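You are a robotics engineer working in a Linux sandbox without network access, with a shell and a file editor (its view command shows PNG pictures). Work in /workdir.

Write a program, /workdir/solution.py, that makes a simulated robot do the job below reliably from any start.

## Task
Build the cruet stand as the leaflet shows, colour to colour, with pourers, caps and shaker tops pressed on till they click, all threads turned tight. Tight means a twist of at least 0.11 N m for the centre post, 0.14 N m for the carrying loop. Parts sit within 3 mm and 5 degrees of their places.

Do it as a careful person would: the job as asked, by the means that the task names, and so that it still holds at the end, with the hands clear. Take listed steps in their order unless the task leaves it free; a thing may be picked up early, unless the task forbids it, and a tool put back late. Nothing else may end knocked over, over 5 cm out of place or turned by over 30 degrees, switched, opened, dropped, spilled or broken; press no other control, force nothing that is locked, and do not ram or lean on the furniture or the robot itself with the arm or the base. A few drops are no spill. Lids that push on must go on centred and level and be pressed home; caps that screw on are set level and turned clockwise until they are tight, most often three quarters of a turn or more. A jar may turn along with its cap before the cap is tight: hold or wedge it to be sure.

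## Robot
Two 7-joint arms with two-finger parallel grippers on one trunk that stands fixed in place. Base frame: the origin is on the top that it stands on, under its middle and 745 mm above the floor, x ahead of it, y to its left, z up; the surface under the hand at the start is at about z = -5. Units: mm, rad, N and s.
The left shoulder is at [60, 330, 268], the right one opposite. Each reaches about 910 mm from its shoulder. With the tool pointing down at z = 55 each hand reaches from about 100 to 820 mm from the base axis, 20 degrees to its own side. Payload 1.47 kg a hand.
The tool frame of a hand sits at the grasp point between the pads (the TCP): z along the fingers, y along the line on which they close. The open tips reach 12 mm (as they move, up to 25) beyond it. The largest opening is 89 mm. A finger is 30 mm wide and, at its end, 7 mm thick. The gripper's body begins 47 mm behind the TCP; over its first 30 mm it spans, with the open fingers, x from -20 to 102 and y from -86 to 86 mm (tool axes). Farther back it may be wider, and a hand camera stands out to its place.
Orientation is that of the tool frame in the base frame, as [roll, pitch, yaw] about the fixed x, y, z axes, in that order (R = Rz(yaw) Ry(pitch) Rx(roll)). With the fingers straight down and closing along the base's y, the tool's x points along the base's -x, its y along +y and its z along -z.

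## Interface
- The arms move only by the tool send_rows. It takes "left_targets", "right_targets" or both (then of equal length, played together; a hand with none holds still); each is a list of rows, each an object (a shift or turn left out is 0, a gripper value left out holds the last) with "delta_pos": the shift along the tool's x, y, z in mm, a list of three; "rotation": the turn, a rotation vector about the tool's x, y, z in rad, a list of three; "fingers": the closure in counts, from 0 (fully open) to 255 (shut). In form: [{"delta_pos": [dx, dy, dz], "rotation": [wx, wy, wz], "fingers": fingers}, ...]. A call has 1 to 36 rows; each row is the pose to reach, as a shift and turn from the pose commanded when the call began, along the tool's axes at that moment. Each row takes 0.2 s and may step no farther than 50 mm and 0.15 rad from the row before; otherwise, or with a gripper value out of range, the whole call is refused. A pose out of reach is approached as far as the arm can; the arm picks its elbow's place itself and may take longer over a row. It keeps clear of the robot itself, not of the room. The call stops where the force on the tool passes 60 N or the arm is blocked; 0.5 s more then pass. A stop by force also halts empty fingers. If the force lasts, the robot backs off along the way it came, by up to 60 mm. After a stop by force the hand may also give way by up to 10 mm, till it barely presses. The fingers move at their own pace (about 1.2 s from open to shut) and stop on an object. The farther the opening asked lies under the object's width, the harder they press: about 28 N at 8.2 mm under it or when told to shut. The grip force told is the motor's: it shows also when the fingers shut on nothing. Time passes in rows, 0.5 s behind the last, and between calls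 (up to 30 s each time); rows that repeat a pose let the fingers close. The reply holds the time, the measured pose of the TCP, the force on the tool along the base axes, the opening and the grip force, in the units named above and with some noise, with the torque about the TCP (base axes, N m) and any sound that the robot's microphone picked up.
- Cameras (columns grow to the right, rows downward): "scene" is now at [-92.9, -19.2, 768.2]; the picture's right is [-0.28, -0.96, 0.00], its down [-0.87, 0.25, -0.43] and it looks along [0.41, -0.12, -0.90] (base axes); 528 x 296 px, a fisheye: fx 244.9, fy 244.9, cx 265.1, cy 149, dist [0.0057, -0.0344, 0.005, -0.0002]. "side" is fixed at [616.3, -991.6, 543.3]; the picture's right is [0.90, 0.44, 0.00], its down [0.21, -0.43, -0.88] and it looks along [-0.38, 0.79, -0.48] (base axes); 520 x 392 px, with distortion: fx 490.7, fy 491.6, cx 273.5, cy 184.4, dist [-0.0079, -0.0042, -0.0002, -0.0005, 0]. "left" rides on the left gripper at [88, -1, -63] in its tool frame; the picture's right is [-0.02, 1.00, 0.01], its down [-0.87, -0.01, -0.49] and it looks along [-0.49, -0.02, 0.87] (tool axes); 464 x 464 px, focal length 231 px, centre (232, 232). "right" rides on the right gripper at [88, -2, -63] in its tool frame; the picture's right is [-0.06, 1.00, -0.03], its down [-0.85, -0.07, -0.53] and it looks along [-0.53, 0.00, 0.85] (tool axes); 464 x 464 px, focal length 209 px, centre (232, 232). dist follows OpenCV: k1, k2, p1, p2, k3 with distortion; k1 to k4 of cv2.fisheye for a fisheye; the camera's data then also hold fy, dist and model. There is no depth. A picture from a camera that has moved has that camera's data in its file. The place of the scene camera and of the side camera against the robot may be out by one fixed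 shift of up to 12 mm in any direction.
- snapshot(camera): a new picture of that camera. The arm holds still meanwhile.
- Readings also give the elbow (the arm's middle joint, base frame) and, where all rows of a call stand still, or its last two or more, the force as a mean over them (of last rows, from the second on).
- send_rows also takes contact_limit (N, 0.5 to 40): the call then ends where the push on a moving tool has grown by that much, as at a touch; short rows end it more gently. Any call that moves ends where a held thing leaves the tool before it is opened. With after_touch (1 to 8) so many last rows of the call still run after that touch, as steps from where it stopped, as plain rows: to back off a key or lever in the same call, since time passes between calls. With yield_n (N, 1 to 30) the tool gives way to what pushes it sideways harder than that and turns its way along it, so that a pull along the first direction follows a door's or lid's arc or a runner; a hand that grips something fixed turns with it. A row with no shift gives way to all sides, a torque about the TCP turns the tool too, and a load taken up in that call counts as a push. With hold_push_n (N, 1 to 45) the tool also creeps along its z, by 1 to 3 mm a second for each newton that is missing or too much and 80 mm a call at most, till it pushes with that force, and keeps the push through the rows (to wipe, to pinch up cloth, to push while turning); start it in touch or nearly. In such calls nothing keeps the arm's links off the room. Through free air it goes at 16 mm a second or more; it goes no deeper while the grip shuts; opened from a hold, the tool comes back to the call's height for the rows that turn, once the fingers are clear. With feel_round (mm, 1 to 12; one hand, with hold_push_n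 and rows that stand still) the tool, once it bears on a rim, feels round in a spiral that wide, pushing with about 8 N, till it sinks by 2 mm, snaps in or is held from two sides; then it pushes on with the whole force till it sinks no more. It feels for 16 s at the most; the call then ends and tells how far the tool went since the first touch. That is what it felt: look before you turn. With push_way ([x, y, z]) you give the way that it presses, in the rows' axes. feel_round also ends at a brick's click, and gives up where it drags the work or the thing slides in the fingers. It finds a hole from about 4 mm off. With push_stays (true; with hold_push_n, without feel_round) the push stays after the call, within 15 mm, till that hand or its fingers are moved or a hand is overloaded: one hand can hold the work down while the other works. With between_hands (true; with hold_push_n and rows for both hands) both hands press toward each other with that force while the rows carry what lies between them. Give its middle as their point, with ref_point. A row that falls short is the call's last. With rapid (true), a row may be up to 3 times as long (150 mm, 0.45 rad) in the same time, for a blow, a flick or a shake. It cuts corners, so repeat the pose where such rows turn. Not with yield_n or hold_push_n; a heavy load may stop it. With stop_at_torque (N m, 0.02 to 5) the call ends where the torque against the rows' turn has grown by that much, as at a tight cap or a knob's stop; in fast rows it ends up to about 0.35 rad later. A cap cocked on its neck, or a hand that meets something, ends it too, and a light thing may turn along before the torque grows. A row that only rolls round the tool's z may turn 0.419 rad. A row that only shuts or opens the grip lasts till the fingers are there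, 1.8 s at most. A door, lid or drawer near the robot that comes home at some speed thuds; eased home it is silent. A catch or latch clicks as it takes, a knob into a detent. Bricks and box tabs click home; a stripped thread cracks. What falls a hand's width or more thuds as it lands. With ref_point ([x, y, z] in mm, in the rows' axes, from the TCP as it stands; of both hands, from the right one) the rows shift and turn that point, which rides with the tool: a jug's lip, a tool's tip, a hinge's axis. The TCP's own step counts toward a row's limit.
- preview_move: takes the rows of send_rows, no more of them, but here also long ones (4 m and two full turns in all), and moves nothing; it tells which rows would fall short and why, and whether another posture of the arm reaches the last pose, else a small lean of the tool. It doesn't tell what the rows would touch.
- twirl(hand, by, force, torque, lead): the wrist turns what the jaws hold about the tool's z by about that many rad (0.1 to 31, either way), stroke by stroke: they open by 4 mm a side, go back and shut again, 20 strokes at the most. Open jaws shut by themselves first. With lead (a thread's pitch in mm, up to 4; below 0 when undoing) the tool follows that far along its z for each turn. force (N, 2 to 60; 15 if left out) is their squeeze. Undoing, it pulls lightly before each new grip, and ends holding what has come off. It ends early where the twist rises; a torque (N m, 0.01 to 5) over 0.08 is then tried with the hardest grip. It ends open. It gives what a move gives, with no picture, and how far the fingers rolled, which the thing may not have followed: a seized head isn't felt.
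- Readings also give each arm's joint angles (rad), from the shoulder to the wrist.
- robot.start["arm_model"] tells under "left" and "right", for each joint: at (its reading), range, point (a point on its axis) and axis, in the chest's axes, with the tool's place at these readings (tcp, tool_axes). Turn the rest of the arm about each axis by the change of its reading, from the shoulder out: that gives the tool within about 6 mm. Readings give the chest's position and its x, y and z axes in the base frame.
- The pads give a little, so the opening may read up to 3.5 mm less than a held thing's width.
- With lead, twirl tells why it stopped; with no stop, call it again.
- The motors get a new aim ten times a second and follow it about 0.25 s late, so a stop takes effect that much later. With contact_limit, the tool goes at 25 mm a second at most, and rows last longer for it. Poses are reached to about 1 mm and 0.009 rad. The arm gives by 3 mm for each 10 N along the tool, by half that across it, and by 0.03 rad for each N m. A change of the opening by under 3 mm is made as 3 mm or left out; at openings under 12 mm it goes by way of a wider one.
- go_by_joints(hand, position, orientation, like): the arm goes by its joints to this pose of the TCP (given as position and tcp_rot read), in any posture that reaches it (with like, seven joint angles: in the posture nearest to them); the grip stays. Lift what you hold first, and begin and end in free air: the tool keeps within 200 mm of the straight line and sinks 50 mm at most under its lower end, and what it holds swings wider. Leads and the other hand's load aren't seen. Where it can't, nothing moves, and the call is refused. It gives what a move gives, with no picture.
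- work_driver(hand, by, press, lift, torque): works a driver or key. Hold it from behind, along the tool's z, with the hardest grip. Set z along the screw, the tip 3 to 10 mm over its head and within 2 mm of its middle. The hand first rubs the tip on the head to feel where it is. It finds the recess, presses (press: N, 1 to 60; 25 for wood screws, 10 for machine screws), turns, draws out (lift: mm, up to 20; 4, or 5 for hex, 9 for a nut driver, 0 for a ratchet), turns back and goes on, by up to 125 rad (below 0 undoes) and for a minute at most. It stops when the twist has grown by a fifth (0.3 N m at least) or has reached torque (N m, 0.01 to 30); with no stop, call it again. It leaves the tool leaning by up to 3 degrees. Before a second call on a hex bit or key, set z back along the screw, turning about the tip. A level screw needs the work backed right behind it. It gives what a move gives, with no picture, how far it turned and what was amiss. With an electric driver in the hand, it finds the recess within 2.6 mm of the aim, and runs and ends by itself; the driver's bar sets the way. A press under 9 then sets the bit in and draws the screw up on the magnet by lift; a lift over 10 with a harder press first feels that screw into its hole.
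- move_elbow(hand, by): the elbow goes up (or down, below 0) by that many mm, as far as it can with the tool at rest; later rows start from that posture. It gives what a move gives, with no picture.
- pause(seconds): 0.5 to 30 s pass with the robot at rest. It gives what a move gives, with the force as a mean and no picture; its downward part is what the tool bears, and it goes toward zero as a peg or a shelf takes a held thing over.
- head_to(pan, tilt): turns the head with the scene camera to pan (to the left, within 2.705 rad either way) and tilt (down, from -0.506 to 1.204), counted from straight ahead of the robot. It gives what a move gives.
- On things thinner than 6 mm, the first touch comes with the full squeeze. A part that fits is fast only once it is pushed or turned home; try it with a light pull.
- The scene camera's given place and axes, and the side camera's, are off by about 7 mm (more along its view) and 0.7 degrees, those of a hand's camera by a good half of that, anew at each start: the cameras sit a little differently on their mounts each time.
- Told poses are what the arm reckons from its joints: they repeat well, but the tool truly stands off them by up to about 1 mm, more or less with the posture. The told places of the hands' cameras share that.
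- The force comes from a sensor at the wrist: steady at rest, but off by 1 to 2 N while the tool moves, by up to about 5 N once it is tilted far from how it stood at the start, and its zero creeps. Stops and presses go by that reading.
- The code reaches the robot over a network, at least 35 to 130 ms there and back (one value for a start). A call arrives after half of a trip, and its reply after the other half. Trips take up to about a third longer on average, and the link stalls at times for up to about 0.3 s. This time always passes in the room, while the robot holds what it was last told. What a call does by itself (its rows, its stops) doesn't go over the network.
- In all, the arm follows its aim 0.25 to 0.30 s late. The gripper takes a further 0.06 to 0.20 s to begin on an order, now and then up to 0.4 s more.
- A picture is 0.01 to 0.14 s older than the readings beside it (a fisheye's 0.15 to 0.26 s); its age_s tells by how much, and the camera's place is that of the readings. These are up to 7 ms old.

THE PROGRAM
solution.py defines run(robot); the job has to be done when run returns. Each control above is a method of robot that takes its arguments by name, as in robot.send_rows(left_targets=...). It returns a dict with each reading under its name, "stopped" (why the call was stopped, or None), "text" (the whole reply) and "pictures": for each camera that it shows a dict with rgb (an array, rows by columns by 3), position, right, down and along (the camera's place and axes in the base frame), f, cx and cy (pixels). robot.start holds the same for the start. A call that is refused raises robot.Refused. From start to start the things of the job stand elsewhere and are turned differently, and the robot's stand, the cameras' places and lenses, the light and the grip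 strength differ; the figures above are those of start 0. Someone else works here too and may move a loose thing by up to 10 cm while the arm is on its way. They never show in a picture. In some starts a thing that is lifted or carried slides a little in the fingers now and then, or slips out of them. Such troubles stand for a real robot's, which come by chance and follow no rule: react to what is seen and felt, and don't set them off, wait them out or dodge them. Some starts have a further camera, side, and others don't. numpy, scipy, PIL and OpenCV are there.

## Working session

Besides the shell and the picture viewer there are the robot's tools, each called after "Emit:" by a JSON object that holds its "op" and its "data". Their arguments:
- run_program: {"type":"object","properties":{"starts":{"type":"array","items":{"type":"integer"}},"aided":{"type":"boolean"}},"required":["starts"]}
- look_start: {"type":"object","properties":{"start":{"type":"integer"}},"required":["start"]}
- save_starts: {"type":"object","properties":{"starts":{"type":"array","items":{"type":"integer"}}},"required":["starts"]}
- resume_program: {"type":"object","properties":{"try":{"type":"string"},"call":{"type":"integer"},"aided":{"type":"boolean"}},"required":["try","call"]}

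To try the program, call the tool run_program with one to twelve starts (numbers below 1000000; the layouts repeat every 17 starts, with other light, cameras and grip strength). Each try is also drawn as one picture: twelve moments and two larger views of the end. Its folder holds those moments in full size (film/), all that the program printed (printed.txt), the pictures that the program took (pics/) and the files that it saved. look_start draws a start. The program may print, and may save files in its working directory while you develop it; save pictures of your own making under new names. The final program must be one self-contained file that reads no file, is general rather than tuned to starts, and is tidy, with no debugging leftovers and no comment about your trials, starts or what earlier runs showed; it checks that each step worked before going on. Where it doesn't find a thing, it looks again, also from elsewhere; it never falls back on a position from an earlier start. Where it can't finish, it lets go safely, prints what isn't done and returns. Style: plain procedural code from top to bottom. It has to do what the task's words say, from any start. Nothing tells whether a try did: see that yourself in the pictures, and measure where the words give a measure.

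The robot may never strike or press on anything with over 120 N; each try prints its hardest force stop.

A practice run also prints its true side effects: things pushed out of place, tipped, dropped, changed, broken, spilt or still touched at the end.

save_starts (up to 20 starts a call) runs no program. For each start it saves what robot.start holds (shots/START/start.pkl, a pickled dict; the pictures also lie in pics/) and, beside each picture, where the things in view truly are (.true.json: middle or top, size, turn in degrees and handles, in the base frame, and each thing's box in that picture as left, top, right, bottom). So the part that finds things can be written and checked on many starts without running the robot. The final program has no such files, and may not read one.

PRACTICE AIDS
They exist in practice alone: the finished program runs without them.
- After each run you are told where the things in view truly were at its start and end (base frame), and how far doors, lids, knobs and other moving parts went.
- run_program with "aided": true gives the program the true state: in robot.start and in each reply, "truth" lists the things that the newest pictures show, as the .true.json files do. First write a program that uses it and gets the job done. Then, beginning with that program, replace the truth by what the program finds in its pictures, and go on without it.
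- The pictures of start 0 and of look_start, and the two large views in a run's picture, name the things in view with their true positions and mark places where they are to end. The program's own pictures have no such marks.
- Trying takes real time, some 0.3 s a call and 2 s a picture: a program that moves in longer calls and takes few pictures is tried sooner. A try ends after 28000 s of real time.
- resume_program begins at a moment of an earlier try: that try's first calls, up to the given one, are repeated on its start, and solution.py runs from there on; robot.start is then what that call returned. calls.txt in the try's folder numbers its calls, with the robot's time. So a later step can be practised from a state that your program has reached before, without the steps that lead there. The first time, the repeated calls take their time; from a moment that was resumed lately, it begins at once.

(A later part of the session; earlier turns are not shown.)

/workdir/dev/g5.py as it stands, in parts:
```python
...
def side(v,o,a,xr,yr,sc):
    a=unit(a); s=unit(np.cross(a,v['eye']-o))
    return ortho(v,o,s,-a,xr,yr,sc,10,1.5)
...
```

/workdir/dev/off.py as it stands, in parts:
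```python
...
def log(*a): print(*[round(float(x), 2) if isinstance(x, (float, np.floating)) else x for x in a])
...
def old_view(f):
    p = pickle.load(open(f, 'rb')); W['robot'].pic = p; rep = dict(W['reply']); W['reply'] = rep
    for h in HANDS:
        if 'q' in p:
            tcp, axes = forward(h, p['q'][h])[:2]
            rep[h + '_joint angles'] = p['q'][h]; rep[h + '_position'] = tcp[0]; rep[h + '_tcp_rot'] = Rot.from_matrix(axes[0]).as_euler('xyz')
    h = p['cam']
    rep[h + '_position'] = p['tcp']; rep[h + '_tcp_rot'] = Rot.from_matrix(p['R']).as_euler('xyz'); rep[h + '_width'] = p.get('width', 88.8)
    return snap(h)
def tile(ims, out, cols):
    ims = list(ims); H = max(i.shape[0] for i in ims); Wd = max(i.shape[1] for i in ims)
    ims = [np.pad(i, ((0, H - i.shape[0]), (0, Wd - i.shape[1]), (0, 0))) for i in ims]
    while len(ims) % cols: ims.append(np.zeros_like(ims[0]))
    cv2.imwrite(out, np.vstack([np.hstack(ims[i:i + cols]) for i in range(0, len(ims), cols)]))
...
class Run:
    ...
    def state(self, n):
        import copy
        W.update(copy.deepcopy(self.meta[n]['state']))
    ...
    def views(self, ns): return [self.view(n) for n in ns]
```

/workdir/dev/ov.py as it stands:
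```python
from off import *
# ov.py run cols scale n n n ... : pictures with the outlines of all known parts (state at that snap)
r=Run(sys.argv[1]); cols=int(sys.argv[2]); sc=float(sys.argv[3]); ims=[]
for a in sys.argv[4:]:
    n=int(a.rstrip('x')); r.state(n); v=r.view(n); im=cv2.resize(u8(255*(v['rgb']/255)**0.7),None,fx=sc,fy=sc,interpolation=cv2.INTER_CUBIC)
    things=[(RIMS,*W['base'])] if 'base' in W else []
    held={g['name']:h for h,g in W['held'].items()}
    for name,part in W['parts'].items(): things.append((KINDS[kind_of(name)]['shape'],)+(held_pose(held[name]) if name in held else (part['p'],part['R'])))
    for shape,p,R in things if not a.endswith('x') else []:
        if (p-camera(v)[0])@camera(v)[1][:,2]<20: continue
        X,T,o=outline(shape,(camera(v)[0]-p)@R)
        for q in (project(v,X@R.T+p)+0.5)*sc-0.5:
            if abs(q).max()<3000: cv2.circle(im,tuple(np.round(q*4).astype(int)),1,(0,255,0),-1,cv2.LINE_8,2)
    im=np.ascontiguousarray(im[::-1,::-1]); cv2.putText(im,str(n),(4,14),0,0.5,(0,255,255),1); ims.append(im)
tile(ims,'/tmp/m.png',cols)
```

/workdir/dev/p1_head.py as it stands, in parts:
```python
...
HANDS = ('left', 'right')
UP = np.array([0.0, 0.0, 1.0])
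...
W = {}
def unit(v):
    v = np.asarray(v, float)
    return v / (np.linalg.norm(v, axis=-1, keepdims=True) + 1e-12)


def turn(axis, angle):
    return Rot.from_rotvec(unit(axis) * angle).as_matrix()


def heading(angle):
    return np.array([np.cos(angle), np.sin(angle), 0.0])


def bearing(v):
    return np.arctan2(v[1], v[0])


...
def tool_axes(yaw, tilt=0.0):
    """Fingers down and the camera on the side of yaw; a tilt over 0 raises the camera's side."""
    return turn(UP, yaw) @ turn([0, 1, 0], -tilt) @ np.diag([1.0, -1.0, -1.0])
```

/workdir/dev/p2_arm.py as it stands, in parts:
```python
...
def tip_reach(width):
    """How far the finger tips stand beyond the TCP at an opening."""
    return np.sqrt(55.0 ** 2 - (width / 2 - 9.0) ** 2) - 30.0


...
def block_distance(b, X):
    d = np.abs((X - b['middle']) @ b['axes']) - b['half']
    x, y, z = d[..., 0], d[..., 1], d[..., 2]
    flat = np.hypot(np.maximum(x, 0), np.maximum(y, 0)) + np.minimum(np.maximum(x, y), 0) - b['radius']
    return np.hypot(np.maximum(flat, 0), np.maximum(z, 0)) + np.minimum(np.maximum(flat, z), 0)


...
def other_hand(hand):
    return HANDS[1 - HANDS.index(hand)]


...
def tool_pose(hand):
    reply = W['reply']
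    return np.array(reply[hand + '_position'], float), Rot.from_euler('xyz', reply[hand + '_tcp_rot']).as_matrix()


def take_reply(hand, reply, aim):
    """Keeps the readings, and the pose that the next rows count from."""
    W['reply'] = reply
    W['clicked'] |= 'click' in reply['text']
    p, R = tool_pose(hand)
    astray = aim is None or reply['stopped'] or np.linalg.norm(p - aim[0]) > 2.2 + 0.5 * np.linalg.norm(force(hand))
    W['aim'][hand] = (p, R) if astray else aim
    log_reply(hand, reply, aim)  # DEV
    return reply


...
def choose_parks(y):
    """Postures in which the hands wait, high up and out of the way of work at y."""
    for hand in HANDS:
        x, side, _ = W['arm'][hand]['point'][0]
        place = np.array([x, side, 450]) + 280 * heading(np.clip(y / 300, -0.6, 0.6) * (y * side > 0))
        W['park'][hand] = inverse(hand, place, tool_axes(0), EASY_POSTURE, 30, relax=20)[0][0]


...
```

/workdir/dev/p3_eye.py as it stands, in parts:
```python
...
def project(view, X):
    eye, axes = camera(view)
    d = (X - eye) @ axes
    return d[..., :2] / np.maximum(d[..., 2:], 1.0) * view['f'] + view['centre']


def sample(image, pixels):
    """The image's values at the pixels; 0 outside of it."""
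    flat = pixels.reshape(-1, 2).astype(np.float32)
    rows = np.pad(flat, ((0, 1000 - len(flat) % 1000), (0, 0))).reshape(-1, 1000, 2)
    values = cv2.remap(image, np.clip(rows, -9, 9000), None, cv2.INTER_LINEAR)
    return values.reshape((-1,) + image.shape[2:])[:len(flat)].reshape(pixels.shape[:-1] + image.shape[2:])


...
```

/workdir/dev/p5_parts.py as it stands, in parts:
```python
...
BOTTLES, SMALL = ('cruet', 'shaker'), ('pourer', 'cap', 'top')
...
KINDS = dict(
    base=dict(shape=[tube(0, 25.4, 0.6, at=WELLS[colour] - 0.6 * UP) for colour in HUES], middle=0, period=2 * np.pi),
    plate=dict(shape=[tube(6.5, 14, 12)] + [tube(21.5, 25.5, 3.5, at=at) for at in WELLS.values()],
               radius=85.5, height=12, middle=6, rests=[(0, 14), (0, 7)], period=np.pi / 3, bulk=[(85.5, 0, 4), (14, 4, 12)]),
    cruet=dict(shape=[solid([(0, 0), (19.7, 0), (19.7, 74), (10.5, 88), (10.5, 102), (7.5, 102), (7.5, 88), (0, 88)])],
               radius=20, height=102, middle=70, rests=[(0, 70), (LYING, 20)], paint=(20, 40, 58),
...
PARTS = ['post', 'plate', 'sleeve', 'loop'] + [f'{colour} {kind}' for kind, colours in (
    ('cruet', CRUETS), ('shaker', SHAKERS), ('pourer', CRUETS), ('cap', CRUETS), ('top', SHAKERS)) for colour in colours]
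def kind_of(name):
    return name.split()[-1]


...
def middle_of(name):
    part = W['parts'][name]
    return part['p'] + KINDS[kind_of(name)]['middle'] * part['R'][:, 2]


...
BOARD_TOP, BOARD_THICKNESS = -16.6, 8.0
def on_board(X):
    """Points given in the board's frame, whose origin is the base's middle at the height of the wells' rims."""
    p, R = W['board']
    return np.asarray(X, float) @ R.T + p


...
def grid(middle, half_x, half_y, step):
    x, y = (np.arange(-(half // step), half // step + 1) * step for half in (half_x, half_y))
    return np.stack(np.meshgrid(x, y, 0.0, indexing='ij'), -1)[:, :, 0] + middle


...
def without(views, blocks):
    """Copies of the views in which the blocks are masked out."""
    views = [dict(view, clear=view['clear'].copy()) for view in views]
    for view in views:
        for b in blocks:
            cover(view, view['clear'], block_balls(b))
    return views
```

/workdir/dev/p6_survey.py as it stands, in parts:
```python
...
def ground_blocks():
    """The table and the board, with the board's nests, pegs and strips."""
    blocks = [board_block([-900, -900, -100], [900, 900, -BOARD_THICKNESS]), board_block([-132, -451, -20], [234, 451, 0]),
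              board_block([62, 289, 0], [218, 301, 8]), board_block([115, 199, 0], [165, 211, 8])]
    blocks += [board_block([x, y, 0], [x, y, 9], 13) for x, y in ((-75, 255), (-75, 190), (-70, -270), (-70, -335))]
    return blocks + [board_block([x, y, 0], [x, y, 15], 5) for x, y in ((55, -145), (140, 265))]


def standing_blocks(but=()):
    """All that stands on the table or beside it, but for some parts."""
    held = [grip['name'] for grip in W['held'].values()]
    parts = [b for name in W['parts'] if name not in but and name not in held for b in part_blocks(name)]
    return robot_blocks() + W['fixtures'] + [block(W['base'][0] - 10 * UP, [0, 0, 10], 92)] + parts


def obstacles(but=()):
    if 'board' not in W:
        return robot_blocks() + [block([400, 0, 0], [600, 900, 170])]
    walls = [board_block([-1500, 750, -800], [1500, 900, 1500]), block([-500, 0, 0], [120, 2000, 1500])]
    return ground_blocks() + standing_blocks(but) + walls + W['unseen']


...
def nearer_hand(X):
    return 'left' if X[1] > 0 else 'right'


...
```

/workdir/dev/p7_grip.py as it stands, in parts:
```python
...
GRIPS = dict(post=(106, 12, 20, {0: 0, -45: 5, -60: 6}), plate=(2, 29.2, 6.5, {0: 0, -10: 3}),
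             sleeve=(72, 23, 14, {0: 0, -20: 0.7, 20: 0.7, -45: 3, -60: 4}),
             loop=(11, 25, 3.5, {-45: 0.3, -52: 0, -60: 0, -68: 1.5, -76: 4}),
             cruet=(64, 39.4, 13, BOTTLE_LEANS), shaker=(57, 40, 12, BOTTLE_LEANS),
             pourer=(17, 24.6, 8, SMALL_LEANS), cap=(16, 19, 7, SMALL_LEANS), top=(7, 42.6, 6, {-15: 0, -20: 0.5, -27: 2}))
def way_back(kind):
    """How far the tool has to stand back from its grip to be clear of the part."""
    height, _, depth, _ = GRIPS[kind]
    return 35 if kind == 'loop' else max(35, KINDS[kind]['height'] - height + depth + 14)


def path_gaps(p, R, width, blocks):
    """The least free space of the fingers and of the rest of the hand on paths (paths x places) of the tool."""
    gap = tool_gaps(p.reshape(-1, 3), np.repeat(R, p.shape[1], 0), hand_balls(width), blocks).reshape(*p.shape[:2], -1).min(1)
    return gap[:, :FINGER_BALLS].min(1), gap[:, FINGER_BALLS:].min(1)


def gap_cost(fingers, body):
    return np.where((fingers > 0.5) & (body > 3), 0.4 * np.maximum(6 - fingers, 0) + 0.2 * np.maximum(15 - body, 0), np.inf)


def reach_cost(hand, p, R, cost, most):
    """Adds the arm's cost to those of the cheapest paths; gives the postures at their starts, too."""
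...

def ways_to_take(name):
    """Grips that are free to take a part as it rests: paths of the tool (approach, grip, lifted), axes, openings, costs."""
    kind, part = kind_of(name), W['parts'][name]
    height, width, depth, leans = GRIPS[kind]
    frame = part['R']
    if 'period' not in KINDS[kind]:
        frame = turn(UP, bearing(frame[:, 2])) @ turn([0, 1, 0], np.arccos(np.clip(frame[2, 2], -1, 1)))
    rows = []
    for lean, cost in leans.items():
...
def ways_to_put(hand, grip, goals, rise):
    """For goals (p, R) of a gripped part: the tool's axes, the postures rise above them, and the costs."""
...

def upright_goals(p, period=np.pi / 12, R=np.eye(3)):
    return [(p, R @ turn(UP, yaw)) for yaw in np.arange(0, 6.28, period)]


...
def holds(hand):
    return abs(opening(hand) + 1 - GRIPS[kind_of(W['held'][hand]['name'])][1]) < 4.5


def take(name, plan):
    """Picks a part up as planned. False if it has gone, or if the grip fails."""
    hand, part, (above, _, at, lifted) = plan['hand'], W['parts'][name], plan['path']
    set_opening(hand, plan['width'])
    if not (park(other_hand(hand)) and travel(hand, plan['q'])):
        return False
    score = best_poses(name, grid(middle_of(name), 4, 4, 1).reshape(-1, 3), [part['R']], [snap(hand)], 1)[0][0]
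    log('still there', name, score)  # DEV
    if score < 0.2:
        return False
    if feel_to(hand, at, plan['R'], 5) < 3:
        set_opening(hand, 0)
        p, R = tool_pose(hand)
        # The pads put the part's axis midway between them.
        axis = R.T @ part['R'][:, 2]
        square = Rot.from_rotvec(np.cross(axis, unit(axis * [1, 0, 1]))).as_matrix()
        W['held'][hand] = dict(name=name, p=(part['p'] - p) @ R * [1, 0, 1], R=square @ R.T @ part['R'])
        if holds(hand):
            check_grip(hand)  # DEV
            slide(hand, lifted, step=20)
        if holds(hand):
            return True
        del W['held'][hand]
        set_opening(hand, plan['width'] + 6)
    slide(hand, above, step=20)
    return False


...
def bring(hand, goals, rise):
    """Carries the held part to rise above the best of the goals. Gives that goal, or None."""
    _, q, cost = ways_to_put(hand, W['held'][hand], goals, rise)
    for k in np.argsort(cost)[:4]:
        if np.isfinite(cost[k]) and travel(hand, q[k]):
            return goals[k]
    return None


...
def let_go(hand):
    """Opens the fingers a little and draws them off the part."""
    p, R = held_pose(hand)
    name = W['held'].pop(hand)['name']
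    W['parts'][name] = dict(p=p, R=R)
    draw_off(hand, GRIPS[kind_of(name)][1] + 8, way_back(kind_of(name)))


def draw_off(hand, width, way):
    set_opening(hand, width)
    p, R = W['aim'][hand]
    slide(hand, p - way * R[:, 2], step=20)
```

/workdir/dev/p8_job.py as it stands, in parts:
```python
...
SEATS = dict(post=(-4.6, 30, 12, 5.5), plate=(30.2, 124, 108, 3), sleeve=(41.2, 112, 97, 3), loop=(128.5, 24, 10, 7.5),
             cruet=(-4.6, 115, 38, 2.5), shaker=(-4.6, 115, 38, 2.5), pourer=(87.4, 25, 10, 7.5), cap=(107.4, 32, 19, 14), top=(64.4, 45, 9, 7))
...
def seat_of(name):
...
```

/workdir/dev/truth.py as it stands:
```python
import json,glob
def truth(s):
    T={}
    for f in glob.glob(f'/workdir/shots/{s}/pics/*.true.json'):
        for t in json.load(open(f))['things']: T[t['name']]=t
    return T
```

```bash
cd /workdir && dev/lq
```

```text
779 measured orange shaker 0.06 0.07 0.2 [523.26 -416.75 15.66] [0.05 -1. -0.03] [7.67 4.82 -53.41] [1, 2]
788 again orange shaker False 0.55 [497.76 -417.46 3.67]
793 measured orange shaker 0.56 0.58 0.41 [498.1 -416.75 2.35] [-0. -0. 1.] [0.29 0.59 -1.32] [6, 7]
796 still there orange shaker 0.54
801 in hand orange shaker [-1.24 -0.32 0.25] [0.37 1.71 -0.13] 0.41 0.17 0.22
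809 in hand orange shaker [-1.54 -0.11 -0.44] [0.02 -2. -0.01] 0.37 0.16 0.18
814 . right [234.8 -121.2 82.7] e [0.31 0.62 3.58] F [-0.7 -0.6 0.8] T [0.01 0. -0.01] w 40.0 28.2 stopped in row 16: touch
815 . right [234.7 -121.2 82.7] e [0.21 0.62 3.58] F [-0.5 -0.3 0.8] T [-0.02 -0.02 -0.02] w 40.0 28.0 stopped in row 2: touch
815 poke 0 0 -1.42
825 plate 0.54 [0.67 -1.67 30.22] -4.6
825 INSPECT orange shaker 0.26 [-1.31 0.25 -1.73] 0.58 [11, 12]
831 measured red pourer 0.52 0.53 0.29 [275.98 -360.31 16.21] [-0.41 -0.91 -0.05] [-2.54 1.56 -0.64] [13, 14]
839 still there red pourer 0.44
843 in hand red pourer [-0.67 0.62 -0.14] [0.72 -0.73 -0.72] 0.34 0.28 0.41
849 in hand red pourer [2.12 0.1 -2.65] [0.04 -3.27 -0.04] 0.43 0.41 0.62
853 . right [350.4 -182.3 131.3] e [0.38 -0.19 4.15] F [0.4 0.4 0.6] T [0.03 -0.01 -0.02] w 24.5 27.8 stopped in row 2: touch
853 poke 0 0 -0.85
863 . right [337. -193.5 152.4] e [0.95 0.21 4.8] F [0.1 -0.2 0.7] T [0.06 0.01 -0.02] w 12.4 0.1 stopped in row 7: touch
864 . right [336.8 -193.7 152.4] e [0.75 0.01 4.8] F [-0.1 -0.4 0.8] T [0.05 0.06 -0.02] w 12.4 0.3 stopped in row 2: touch
864 press touch -0.2
865 . right [337.1 -193. 152.4] e [0.3 0.7 3.] F [-0.6 -1.3 6.1] T [-0.04 0.13 -0.02] w 12.8 0.2
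866 . right [338.1 -193.4 152.6] e [1.3 0.3 6.2] F [-2.3 -0.9 11.8] T [-0.08 0.21 -0.03] w 12.8 0.7
867 . right [339. -192.7 152.2] e [2.2 1. 8.8] F [-3.2 -1.9 17.5] T [-0.13 0.25 -0.02] w 12.8 1.9
868 . right [339.7 -192.3 152.4] e [2.9 1.4 12.] F [-4.1 -2.8 23.7] T [-0.2 0.33 -0.02] w 12.8 1.7
869 . right [340.6 -192.1 152.4] e [3.8 1.6 15.] F [-5. -2.8 29.3] T [-0.23 0.42 -0.03] w 13.1 1.2
870 . right [341.9 -191.6 152.3] e [5.1 2.1 17.9] F [-5.9 -2.8 35.] T [-0.25 0.52 -0.02] w 13.1 1.7
871 . right [342.1 -191.1 152.4] e [5.3 2.6 21.] F [-7.1 -4.1 40.9] T [-0.33 0.57 -0.05] w 13.7 2.5
873 . right [343.6 -190.4 153.7] e [6.8 3.3 25.3] F [-1. -1. 3.7] T [0. 0.12 -0.01] w 9.2 2.6 stopped in row 2: the held thing left the tool
874 . right [344.8 -189.9 153.8] e [1.2 0.5 3.1] F [-2. -1.2 9.3] T [0. 0.19 0.] w 9.2 2.1
875 . right [345.5 -189.7 153.8] e [1.9 0.7 6.1] F [-3.8 -1.8 15.4] T [-0.1 0.31 0.01] w 9.2 2.5
876 . right [345.9 -189.2 153.8] e [2.3 1.2 9.1] F [-4.2 -2.3 21.] T [-0.08 0.43 0.02] w 9.2 3.0
877 . right [347. -188.5 153.9] e [3.4 1.9 12.2] F [-5.5 -2.6 26.8] T [-0.15 0.56 0.01] w 9.2 3.2
878 . right [348.2 -188.6 153.9] e [4.6 1.8 15.2] F [-6. -2.4 32.5] T [-0.19 0.63 -0.02] w 9.2 3.0
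879 . right [349.1 -187.8 153.9] e [5.5 2.6 18.2] F [-6.5 -2.3 37.4] T [-0.26 0.64 -0.03] w 9.5 3.9
880 . right [349.8 -187.3 153.9] e [6.2 3.1 21.2] F [-6.9 -4.1 42.9] T [-0.29 0.77 -0.02] w 9.5 3.9
881 . right [351.6 -186.6 154.2] e [8. 3.8 24.5] F [-6.9 -3. 46.6] T [-0.23 0.82 -0.06] w 9.5 4.0
882 . right [329.5 -196.6 164.4] e [-6.55 -2.89 -28.2] F [0.1 0.1 0.2] T [0.01 0.04 -0.03] w 12.8 0.1 stopped in row 3: the held thing left the tool
889 plate 0.33 [1.08 0.52 30.19] -3.31
889 INSPECT red pourer 0.61 [-0.34 -0.06 -0.45] 0.05 [19, 20]
897 measured yellow pourer 0.43 0.52 0.32 [221.29 0.41 16.05] [0.82 0.57 -0.04] [-1.65 1. -0.64] [21, 22]
904 still there yellow pourer 0.52
908 in hand yellow pourer [-0.54 -0.15 0.34] [-0.85 -0.68 0.85] 0.4 0.46 0.45
917 in hand yellow pourer [-2.54 0.32 1.67] [-0.52 -5.1 0.52] 0.45 0.34 0.54
920 . right [296.4 -230.8 132.1] e [1.72 -0.74 5.58] F [0.3 -0.5 2.6] T [-0.06 0.03 0.04] w 24.5 27.4 stopped in row 7: touch
921 poke 0 0 -0.02
932 . right [283.8 -216.5 152.3] e [1.18 -0.38 4.7] F [0.4 -0.9 1.] T [0.12 0.05 -0.01] w 12.4 0.1 stopped in row 7: touch
933 . right [282.8 -215.8 152.4] e [0.18 0.32 4.8] F [0.4 -0.3 0.6] T [0.06 0.08 -0.02] w 12.4 0.0 stopped in row 2: touch
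933 press touch -0.2
934 . right [283.3 -216. 152.3] e [0.5 -0.2 2.9] F [-0.9 0. 6.3] T [0.11 0.15 -0.02] w 12.8 0.5
935 . right [284.3 -215.6 152.4] e [1.5 0.2 6.] F [-2.4 -0.8 12.9] T [0.02 0.23 -0.02] w 12.8 1.0
936 . right [284.9 -215.4 152.3] e [2.1 0.4 8.9] F [-3.7 -1.2 19.4] T [0. 0.35 -0.03] w 13.1 1.8
937 . right [285.8 -214.5 152.4] e [3. 1.3 12.] F [-5.6 -2.5 25.9] T [0. 0.43 -0.04] w 13.1 2.1
938 . right [286.3 -214.5 152.3] e [3.5 1.3 14.9] F [-6.8 -2.7 31.7] T [-0.03 0.48 -0.03] w 13.1 2.6
939 . right [286.7 -214.1 152.2] e [3.9 1.7 17.8] F [-7.6 -4.9 38.3] T [-0.08 0.64 -0.03] w 13.7 2.6
940 . right [288.2 -213.4 152.3] e [5.4 2.4 20.9] F [-7.7 -4.8 44.1] T [-0.18 0.72 0.02] w 14.4 2.6
941 . right [287.8 -212.9 152.5] e [5. 2.9 24.1] F [-10.1 -5.4 51.4] T [-0.28 0.84 -0.01] w 10.8 6.9
950 plate 0.49 [0.83 -1.04 30.11] -2.71
950 INSPECT yellow pourer 0.55 [0.67 -1.11 -0.53] 0.15 [27, 28]
957 end 0 0.39 79.32 87.59
957 end 23 0.68 34.99 44.21
957 measured yellow cap 0.63 0.68 0.44 [208.06 -308.39 12.13] [-0.82 -0.57 0.04] [-3.66 1.77 -0.61] [29, 30]
```

```bash
cd /workdir && grep -i "click\|sound\|hear\|snap[^ ]" runs/018_start0/log.txt | head; dev/lg | sed -n '/^849/,/^859/p;/^917/,/^925/p' | cut -c1-190; cd dev; python ov.py 018_start0 4 1.0 17 18 18x 19x 26x 28x 29 30
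```

```text
[852.5 173]    . right [ 350.6 -182.   131.6] e [0.58 0.11 4.45] F [ 0.7  1.1 -0.5] T [ 0.06 -0.08 -0.01] w 24.5 27.6 heard: snap stopped in row 7 (right hand): the force on the tool changed by as much as was asked; the commanded pose now lies on the row's line, as far along as the tool got
[921.7 264]    . right [ 295.9 -231.4  131.5] e [ 1.22 -1.34  4.98] F [ 1.6 -1.6 -0.3] T [-0.11 -0.11 -0.02] w 24.5 27.8 heard: snap stopped in row 2 (right hand): the force on the tool changed by as much as was asked; the commanded pose now lies on the row's line, as far along as the tool got
849 . right [350.3 -181.6 157.3] e [0.28 0.51 0.15] F [0.3 -0.1 0.4] T [0.04 0. -0.05] w 24.5 27.4
849 snap 17 right
849 in hand red pourer [2.12 0.1 -2.65] [0.04 -3.27 -0.04] 0.43 0.41 0.62
850 . right [350.4 -182.2 147.4] e [0.38 -0.09 0.25] F [0.2 0.2 0.3] T [0.03 0.01 -0.01] w 24.5 28.0
852 . right [350.6 -182. 131.6] e [0.58 0.11 4.45] F [0.7 1.1 -0.5] T [0.06 -0.08 -0.01] w 24.5 27.6 heard: snap stopped in row 7: touch
853 . right [350.4 -182.3 131.3] e [0.38 -0.19 4.15] F [0.4 0.4 0.6] T [0.03 -0.01 -0.02] w 24.5 27.8 stopped in row 2: touch
853 poke 0 0 -0.85
853 snap 18 right
854 . right [350.5 -182.2 131.1] e [0.1 0.1 -0.2] F [0.3 0.2 0.5] T [0.02 0.01 -0.02] w 32.4 0.0
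856 . right [374.7 -162.2 162.3] e [0.37 0.24 -0.13] F [0.2 0.1 0.] T [-0.01 0.04 -0.02] w 32.4 0.1
857 . right [374.7 -162.2 162.2] e [0.37 0.24 -0.23] F [0.3 0.1 0.1] T [0. 0.04 -0.02] w 12.4 0.1
859 . right [336.2 -194.5 257.5] e [0.15 -0.79 -0.1] F [0.6 -0.3 0.4] T [0.06 0.11 -0.02] w 12.4 0.0
917 . right [295. -230.2 156.3] e [0.32 -0.14 -0.22] F [0.2 0.3 -0.2] T [0. 0.06 0.02] w 24.5 27.7
917 snap 25 right
917 in hand yellow pourer [-2.54 0.32 1.67] [-0.52 -5.1 0.52] 0.45 0.34 0.54
918 . right [294.5 -230.3 146.3] e [-0.18 -0.24 -0.22] F [0.6 -0.1 0.4] T [-0.01 0.04 0.03] w 24.5 27.7
920 . right [296.4 -230.8 132.1] e [1.72 -0.74 5.58] F [0.3 -0.5 2.6] T [-0.06 0.03 0.04] w 24.5 27.4 stopped in row 7: touch
921 . right [295.9 -231.4 131.5] e [1.22 -1.34 4.98] F [1.6 -1.6 -0.3] T [-0.11 -0.11 -0.02] w 24.5 27.8 heard: snap stopped in row 2: touch
921 poke 0 0 -0.02
921 snap 26 right
923 . right [295.2 -230.1 131.5] e [-0.7 1.3 0.] F [0.6 0. 0.3] T [-0.01 0.06 0.03] w 32.4 0.0
924 . right [315.8 -253.9 162.9] e [-0.24 0.99 0.12] F [0.3 0. 0.2] T [0. 0.04 0.01] w 32.4 0.1
925 . right [315.8 -253.8 162.8] e [-0.24 1.09 0.02] F [0.3 0. 0.3] T [-0.01 0.03 0.01] w 12.4 0.1
```

View /tmp/m.png

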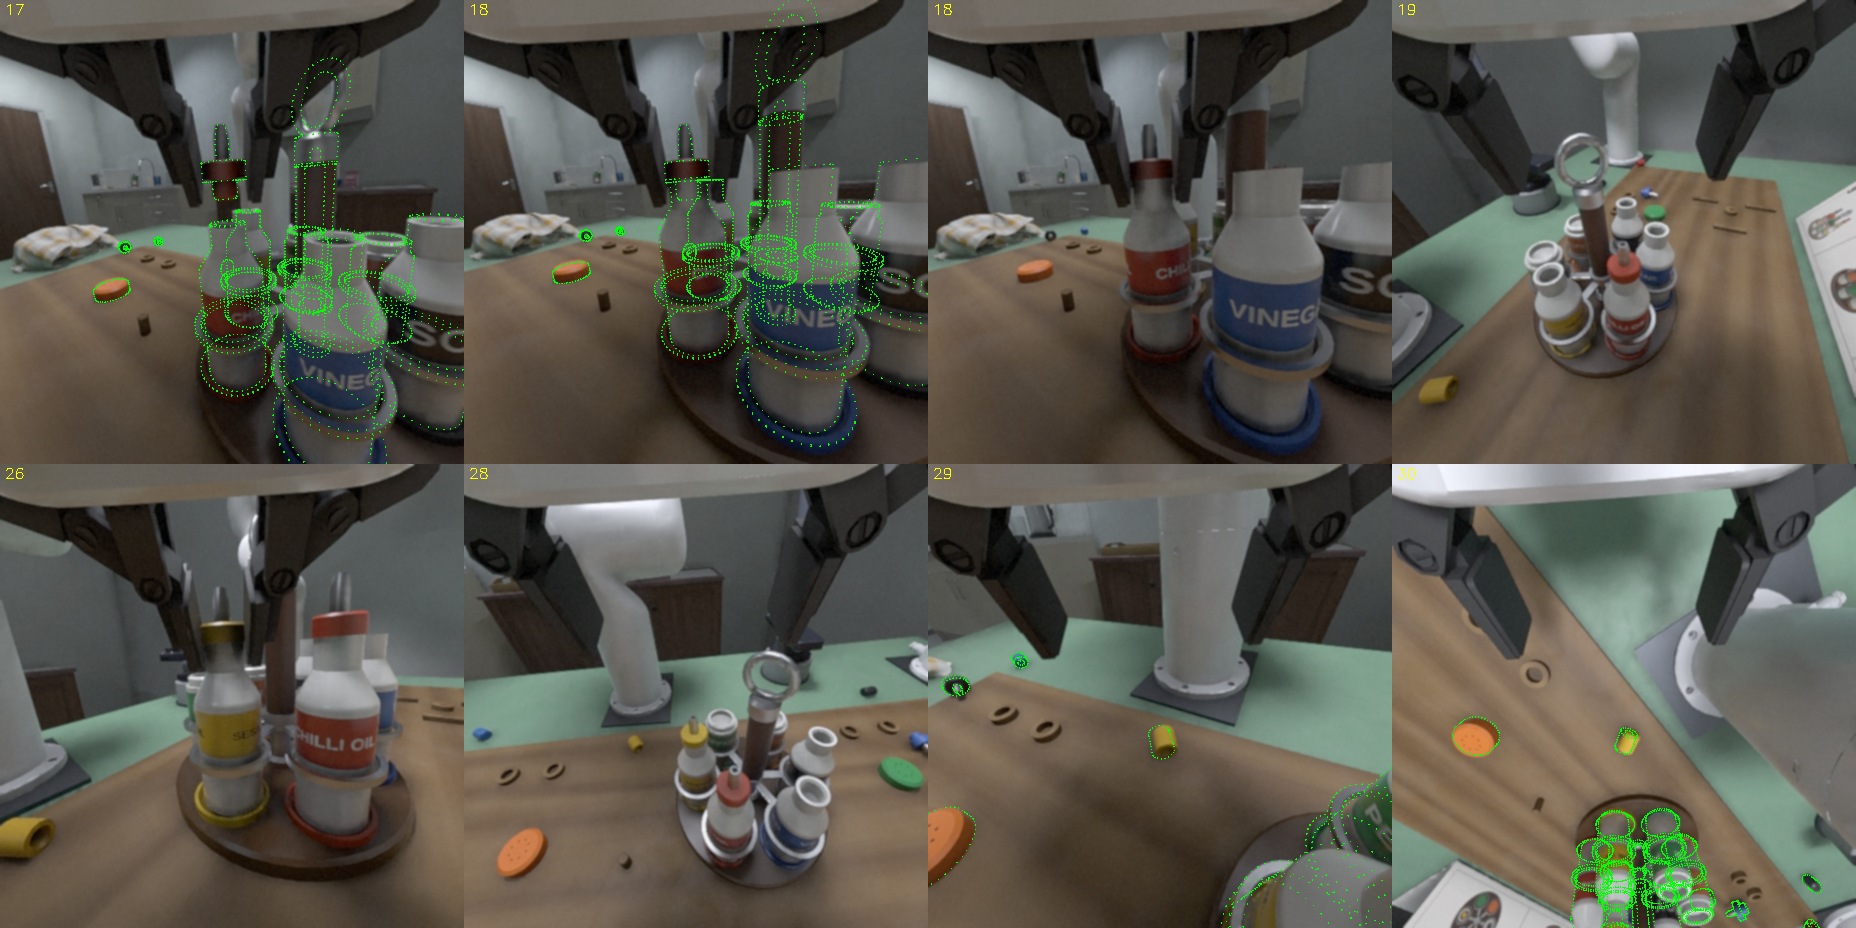

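```bash
cd /workdir/dev
sed -i "s/W\['clicked'\] |= 'click' in reply\['text'\]/W['clicked'] |= any(line.startswith('heard') and ('snap' in line or 'click' in line) for line in reply['text'].split('\\\\n'))/" p2_arm.py; grep -n clicked p2_arm.py
cat > t2.py <<'E'
from off import *
r=Run('018_start0'); r.state(30); name='yellow cap'
ax=unit([-0.82,-0.57,0.0]); W['parts'][name]=dict(p=np.array([208.06,-308.39,12.5]),R=turn(UP,bearing(ax))@turn([0,1,0],np.pi/2))
p,R,width,cost,lean=ways_to_take(name); part=W['parts'][name]
goals=upright_goals(seat_of(name))
for hand in HANDS:
    q,total=reach_cost(hand,p,R,cost,200)
    for l in sorted(set(lean)):
        m=lean==l; k=np.argmin(np.where(m,total if np.isfinite(total[m]).any() else cost,np.inf))
        grip = dict(name=name, p=(part['p'] - p[k, 2]) @ R[k], R=R[k].T @ part['R'])
        print(hand,l,cost[m].min(),total[m].min(),ways_to_put(hand,grip,goals,32)[2].min())
E
python t2.py
```

```text
172:    W['clicked'] |= any(line.startswith('heard') and ('snap' in line or 'click' in line) for line in reply['text'].split('\n'))
336:    W.update(robot=robot, reply=robot.start, arm={}, aim={}, park={}, held={}, parts={}, mounted=[], fixtures=[], clicked=False,
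left -75 inf inf 3.8437549650699774
left -60 inf inf 3.8437549650699774
left -45 inf inf 3.8437549650699774
left -35 inf inf 3.8437549650699774
left 60 inf inf 3.8437549650699774
left 75 inf inf 3.8437549650699774
left 90 inf inf 3.8437549650699774
right -75 inf inf 1.3525917567951808
right -60 inf inf 1.3525917567951808
right -45 inf inf 1.3525917567951808
right -35 inf inf 1.3525917567951808
right 60 inf inf 1.3525917567951808
right 75 inf inf 1.3525917567951808
right 90 inf inf 1.3525917567951808
```

```bash
cd /workdir/dev && python - <<'E'
s=open('p7_grip.py').read()
a=s.index("def ways_to_take("); b=s.index("def upright_goals")
s=s[:a]+'''def ways_to_take(name, skew):
    """Grips that are free to take a part as it rests: paths of the tool (approach, grip, lifted), axes, openings, costs.

    skew turns the grips about the upright; a quarter turn takes a lying part by its ends."""
    kind, part, info = kind_of(name), W['parts'][name], KINDS[kind_of(name)]
    height, width, depth, leans = GRIPS[kind]
    frame, rows = part['R'], []
    if 'period' not in info:
        frame = turn(UP, bearing(frame[:, 2])) @ turn([0, 1, 0], np.arccos(np.clip(frame[2, 2], -1, 1)))
    if skew or frame[2, 2] < -0.7:
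        height = info['height'] / 2 if kind in SMALL else height
        width = np.cos(skew) * width + abs(np.sin(skew)) * (info['height'] if abs(skew) > 1 else 25)
    if frame[2, 2] < -0.7:
        leans = {-135: 1, 135: 0, 150: 0.5}
    for lean, cost in leans.items():
        for spin in np.arange(0, 6.28, info.get('period', np.pi / 12)):
            R = turn(UP, skew) @ frame @ tool_axes(spin, np.radians(lean))
            # The plate is taken through two neighbouring rings; upright, the hand has the hub on its camera's side.
            point = height * UP + (52 if lean else -52) * (kind == 'plate') * heading(spin)
            on_pad = [14 * R[2, 0] * R[2, 2] * (kind in SMALL or kind == 'loop'), 0, tip_reach(width) - depth]
            if R[2, 2] < -0.45 and abs(R[2, 1]) < 0.55:
                rows.append((part['p'] + frame @ point - R @ on_pad, R, cost + 6 * abs(R[2, 1]), lean))
    at, R, cost, lean = (np.array(column * 2) for column in zip(*rows))
    play = np.repeat([12.0, 7.0], len(rows))
    p = at[:, None] + np.stack([-way_back(kind) * R[:, :, 2], -12 * R[:, :, 2], 0 * at, 0 * at + 40 * UP], 1)
    for half in (play == 12, play == 7):
        low = half.copy()
        for _ in range(9):
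            low[low] = np.minimum(*(path_gaps(p[low, 2:3], R[low], width + extra, ground_blocks())[0] for extra in (0, play[half][0]))) < 1.5
            if not low.any():
                break
            p[low] += UP
        short = (p[half, 2, 2] - at[half, 2]) * -R[half, 2, 2] / max(depth, 6)
        fingers, body = path_gaps(p[half], R[half], width + play[half][0], standing_blocks([name]))
        body = np.minimum(body, path_gaps(p[half], R[half], width + play[half][0], obstacles([name]))[1])
        cost[half] += gap_cost(fingers, body) + np.where(low[half] | (short > 0.65), np.inf, 6 * short ** 2)
    return p, R, width + play, cost + 1.5 * (play == 7), lean


def grip_on(name, p, R):
    """How a part sits in the hand once the fingers shut on it in a pose: the pads square it and centre it."""
    kind, part = kind_of(name), W['parts'][name]
    axis = R.T @ part['R'][:, 2]
    by_ends = abs(axis[1]) > 0.8
    height, width = (KINDS[kind]['height'] / 2, KINDS[kind]['height']) if by_ends else GRIPS[kind][:2]
    axes = Rot.from_rotvec(np.cross(axis, unit(axis * ([0, 1, 0] if by_ends else [1, 0, 1])))).as_matrix() @ R.T @ part['R']
    return dict(name=name, p=((part['p'] - p) @ R + height * axis) * [1, 0, 1] - height * axes[:, 2], R=axes, width=width)


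def ways_to_put(hand, grip, goals, rise):
    """For goals (p, R) of a gripped part: the postures rise above them, and the costs."""
    R = np.array([goal_R @ grip['R'].T for _, goal_R in goals])
    at = np.array([goal_p for goal_p, _ in goals]) - R @ grip['p']
    p = np.stack([at + rise * UP, at + rise / 2 * UP, at, at - way_back(kind_of(grip['name'])) * R[:, :, 2]], 1)
    fingers, body = path_gaps(p, R, grip['width'] + 8, obstacles([grip['name']]))
    return reach_cost(hand, p, R, gap_cost(fingers, body), 24)


def plan_grip(name, hands, goals, rise, skews=(0,)):
    """The cheapest way to take a part such that the same hand can set it to one of the goals."""
    best = dict(hand=hands[0], cost=np.inf)
    for skew in skews:
        if best['cost'] < 7:
            break
        p, R, width, cost, lean = ways_to_take(name, skew)
        for hand in hands:
            q, total = reach_cost(hand, p, R, cost + 1.0 * (hand != hands[0]) + 2 * (skew != 0), 48)
            for k in sorted((np.argmin(np.where(lean == value, total, np.inf)) for value in set(lean[np.isfinite(total)])), key=total.item):
                if total[k] < best['cost']:
                    whole = total[k] + ways_to_put(hand, grip_on(name, p[k, 2], R[k]), goals, rise)[1].min()
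                    if whole < best['cost']:
                        best = dict(hand=hand, path=p[k], R=R[k], q=q[k], width=width[k], cost=whole)
                        best['note'] = (hand, int(lean[k]), round(skew, 1), round(float(cost[k]), 1), round(float(total[k]), 1), round(float(whole), 1))  # DEV
    log('grip', name, best.get('note'), best.get('q'))  # DEV
    return best


def spare_goals(name, goals, rise):
    """Poses in which a part rests on a free spot of the board, from where it is easily taken to the goals."""
    info, part, best = KINDS[kind_of(name)], W['parts'][name], (np.inf, None)
    tilt, height = info['rests'][0]
    places = on_board(grid([50, 0, BOARD_TOP + height], 130, 400, 25)).reshape(-1, 3)
    room = np.min([block_distance(b, places) + (60 if b['half'][2] < 14 and b['radius'] < 30 else 0)
                   for b in standing_blocks([name]) + ground_blocks()[2:]], axis=0)
    worth = np.minimum(room, 125) - 0.06 * np.linalg.norm(places - [400, 0, 0], axis=1)
    for _ in range(3):
        place = places[worth.argmax()]
        worth[np.linalg.norm(places - place, axis=1) < 90] = -np.inf
        hands = (nearer_hand(place), other_hand(nearer_hand(place)))
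        for yaw in bearing(W['arm'][hands[0]]['point'][0] - place) + np.array([0, 0.9, -0.9, 1.8, -1.8]):
            if best[0] > 5:
                R = turn(UP, yaw) @ turn([0, 1, 0], tilt)
                W['parts'][name] = dict(p=place - info['middle'] * R[:, 2], R=R)
                best = min(best, (plan_grip(name, hands, goals, rise)['cost'], W['parts'][name]), key=lambda b: b[0])
    W['parts'][name] = part
    return upright_goals(best[1]['p'] + 2 * UP, info.get('period', np.pi / 12), best[1]['R']) if best[1] else []


'''+s[b:]
a=s.index("        p, R = tool_pose(hand)\n        # The pads"); b=s.index("        if holds(hand):")
s=s[:a]+"        W['held'][hand] = grip_on(name, *tool_pose(hand))\n"+s[b:]
s=s.replace("GRIPS[kind_of(W['held'][hand]['name'])][1]) < 4.5","W['held'][hand]['width']) < 4.5").replace("_, q, cost = ways_to_put","q, cost = ways_to_put")
s=s.replace("""    name = W['held'].pop(hand)['name']
    W['parts'][name] = dict(p=p, R=R)
    draw_off(hand, GRIPS[kind_of(name)][1] + 8, way_back(kind_of(name)))""","""    grip = W['held'].pop(hand)
    W['parts'][grip['name']] = dict(p=p, R=R)
    draw_off(hand, grip['width'] + 8, way_back(kind_of(grip['name'])))""")
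open('p7_grip.py','w').write(s)
E
cat > t3.py <<'E'
from off import *
import off
off.log=lambda *a: None
def mount(name): W['parts'][name]=dict(p=seat_of(name),R=W['base'][1]); W['mounted'].append(name)
for d in sys.argv[1:]:
    r=Run(d); n=next(i for i in range(1,len(r.meta)) if len(r.meta[i]['state']['parts'])); r.state(n); W['unseen']=[]; W['mounted']=[]; choose_parks(W['base'][0][1]); out=[]; t0=time.time()
    for h in HANDS: W['reply'][h+'_joint angles']=W['park'][h]
    for name in PARTS:
        kind=kind_of(name); rise=SEATS[kind][1]; goals = upright_goals(seat_of(name), np.pi / 3 if name == 'plate' else np.pi / 12, W['base'][1])
        for flip in range(1+(kind=='cap')):
            if flip: P=W['parts'][name]; W['parts'][name]=dict(p=P['p']+23*P['R'][:,2],R=P['R']*[1,-1,-1])
            f=nearer_hand(middle_of(name)); hands=(f,other_hand(f))
            plan=plan_grip(name,hands,goals,rise); s=f"{plan['cost']:.0f}"
            if plan['cost']>10:
                sg=spare_goals(name,goals,rise); p2=plan_grip(name,hands,sg,30,(0,0.4,-0.4,np.pi/2,-np.pi/2) if kind in SMALL else (0,.4,-.4)) if sg else {}
                s=f"\n   {name} {middle_of(name).round()} {plan.get('note')} -> {p2.get('note')}\n"
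            out.append(s)
        mount(name)
    print(d,int(time.time()-t0),' '.join(out).replace('\n \n','\n'))
E
(python t3.py 014_start2 014_start4 014_start6 015_start0 > /tmp/a.txt 2>&1 &  python t3.py 014_start9 014_start16 014_start37; wait; cat /tmp/a.txt)
```

```text
014_start9 14 1 3 2 2 1 1 1 1 5 3 1 7 3 4 10 5 4 
   blue cap [ 144. -449.   14.] ('right', -75, 0, 5.8, 9.7, 12.3) -> ('right', -45, 1.6, 0.2, 4.5, 5.4)
 5 
   red cap [188. 282.  14.] ('right', 90, 0, 7.4, 10.4, 13.0) -> ('right', -45, 1.6, 0.2, 4.8, 5.6)
   yellow cap [ 176. -282.   14.] None -> ('right', -35, -1.6, 4.5, 7.5, 8.7)
   yellow cap [ 176. -282.   14.] None -> ('right', -35, 1.6, 4.5, 7.5, 8.2)
 7 5
014_start16 12 1 3 2 2 1 1 2 3 6 3 
   black pourer [  19. -272.   11.] None -> None
 6 4 3 4 
   black cap [166. 233.   8.] ('left', -35, 0, 5.9, 9.5, 10.0) -> ('right', 90, 0, 7.4, 9.5, 10.5)
 3 3 3 9 8 
   yellow cap [198. 100.  16.] ('right', 90, 0, 7.4, 10.0, 13.3) -> ('left', 60, 1.6, 2.4, 4.7, 5.3)
 7 5
014_start37 13 1 3 2 2 1 1 1 1 2 3 
   black pourer [ 176. -437.    6.] ('right', -75, 0, 6.1, 12.3, 13.7) -> ('right', -45, 1.6, 0.0, 4.9, 5.5)
 7 4 
   yellow pourer [247. 363.   6.] ('right', 90, 0, 6.4, 8.7, 10.3) -> ('right', -45, 1.6, 0.0, 4.6, 5.2)
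 7 4 
   blue cap [  84. -428.    3.] None -> ('right', -45, 1.6, 0.2, 5.2, 5.9)
 5 9 
   red cap [152. 312.   3.] None -> ('left', -45, -1.6, 1.5, 6.8, 7.5)
   yellow cap [  95. -245.    3.] None -> ('left', -35, 1.6, 0.9, 6.7, 7.9)
 6 6 5
014_start2 10 1 4 2 3 2 1 1 1 2 3 6 5 7 4 5 6 3 
   blue cap [130. -98.   6.] ('left', 90, 0, 5.5, 8.8, 11.4) -> ('right', 75, -1.6, 3.0, 5.5, 6.5)
 5 7 3 3 5 6
014_start4 13 1 3 2 2 1 1 2 2 5 3 3 6 2 5 2 
   black cap [ 94. 113.   6.] None -> None
 5 7 
   red cap [ 89. 225.   4.] ('left', 60, 0, 2.4, 6.1, 10.5) -> ('right', -45, 1.6, 0.2, 5.8, 6.6)
   red cap [ 89. 225.   4.] None -> ('left', -45, -1.6, 0.2, 6.1, 6.8)
 9 4 5 5
014_start6 9 1 3 2 2 1 1 1 2 2 3 2 5 6 2 10 4 
   blue cap [ 147. -410.    5.] None -> ('left', -60, -1.6, 1.1, 7.4, 8.1)
 4 3 8 7 5 7 5
015_start0 18 1 7 2 4 1 1 1 2 4 4 3 2 2 3 8 
   black cap [102. 130.   5.] ('left', -75, 0, 3.0, 10.1, 12.8) -> ('right', -45, -1.6, 0.2, 4.5, 5.6)
 4 7 9 
   red cap [145. 276.  13.] None -> ('right', -35, 1.6, 0.9, 6.0, 6.9)
   yellow cap [ 202. -317.   13.] ('right', 90, 0, 7.4, 13.2, 16.1) -> ('right', -45, -1.6, 0.2, 4.6, 5.7)
   yellow cap [ 202. -317.   13.] ('right', 90, 0, 7.4, 12.5, 15.4) -> ('right', -45, 1.6, 0.2, 4.6, 5.4)
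 6 5
```

```bash
cd /workdir/dev && cat > t2.py <<'E'
exec(open('t3.py').read().split('for d in')[0])
r=Run('014_start4'); r.state(len(r.meta)-1); name='black cap'; W['mounted']=[]; choose_parks(W['base'][0][1])
for n in PARTS[:PARTS.index(name)]: mount(n)
P=W['parts'][name]; W['parts'][name]=dict(p=P['p']+23*P['R'][:,2],R=P['R']*[1,-1,-1]); print(W['parts'][name]['R'][:,2])
goals=upright_goals(seat_of(name)); sg=spare_goals(name,goals,32); print(sg[0][0],sg[0][1][:,2])
for skew in (0,0.4,-0.4,1.57,-1.57):
  p,R,width,cost,lean=ways_to_take(name,skew)
  for hand in HANDS:
    q,total=reach_cost(hand,p,R,cost,200); o=[]
    for l in sorted(set(lean)):
        m=np.flatnonzero(lean==l); k=m[np.argmin(total[m])]
        o.append('%d: %.0f %.0f %.0f'%(l,cost[m].min(),total[m].min(),ways_to_put(hand,grip_on(name,p[k,2],R[k]),sg,32)[1].min()))
    print(skew,hand,' | '.join(o))
r=Run('014_start16'); r.state(len(r.meta)-1); vs=r.views(range(3,len(r.meta)-1)); X=np.array([184,-686,10.]); ims=[]
for v,w in zip(vs,without(vs,standing_blocks())):
    px=project(v,X)
    if sample(v['clear'],px[None])[0]>0: 
        im=u8(v['rgb']*(0.7+0.3*w['clear'][...,None]),1.4); ims.append(cv2.resize(cv2.getRectSubPix(im,(140,140),tuple(px)),None,fx=2.5,fy=2.5))
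tile(ims,'/tmp/m.png',4)
E
python t2.py
```

```text
[-0. -0. -1.]
[331.83 172.28  14.43] [-0.94 -0.34  0.  ]
0 left -135: 1 3 inf | 135: inf inf inf | 150: 1 1 inf
0 right -135: 1 3 inf | 135: inf inf inf | 150: 1 1 inf
0.4 left -135: 1 3 inf | 135: inf inf inf | 150: 0 2 inf
0.4 right -135: 1 3 inf | 135: inf inf inf | 150: 0 1 inf
-0.4 left -135: 1 3 inf | 135: inf inf inf | 150: 1 2 inf
-0.4 right -135: 1 3 inf | 135: inf inf inf | 150: 1 1 inf
1.57 left -135: 1 3 inf | 135: inf inf inf | 150: 1 1 inf
1.57 right -135: 1 3 inf | 135: inf inf inf | 150: 1 1 inf
-1.57 left -135: 1 3 inf | 135: inf inf inf | 150: 1 1 inf
-1.57 right -135: 1 3 inf | 135: inf inf inf | 150: 1 1 inf
```

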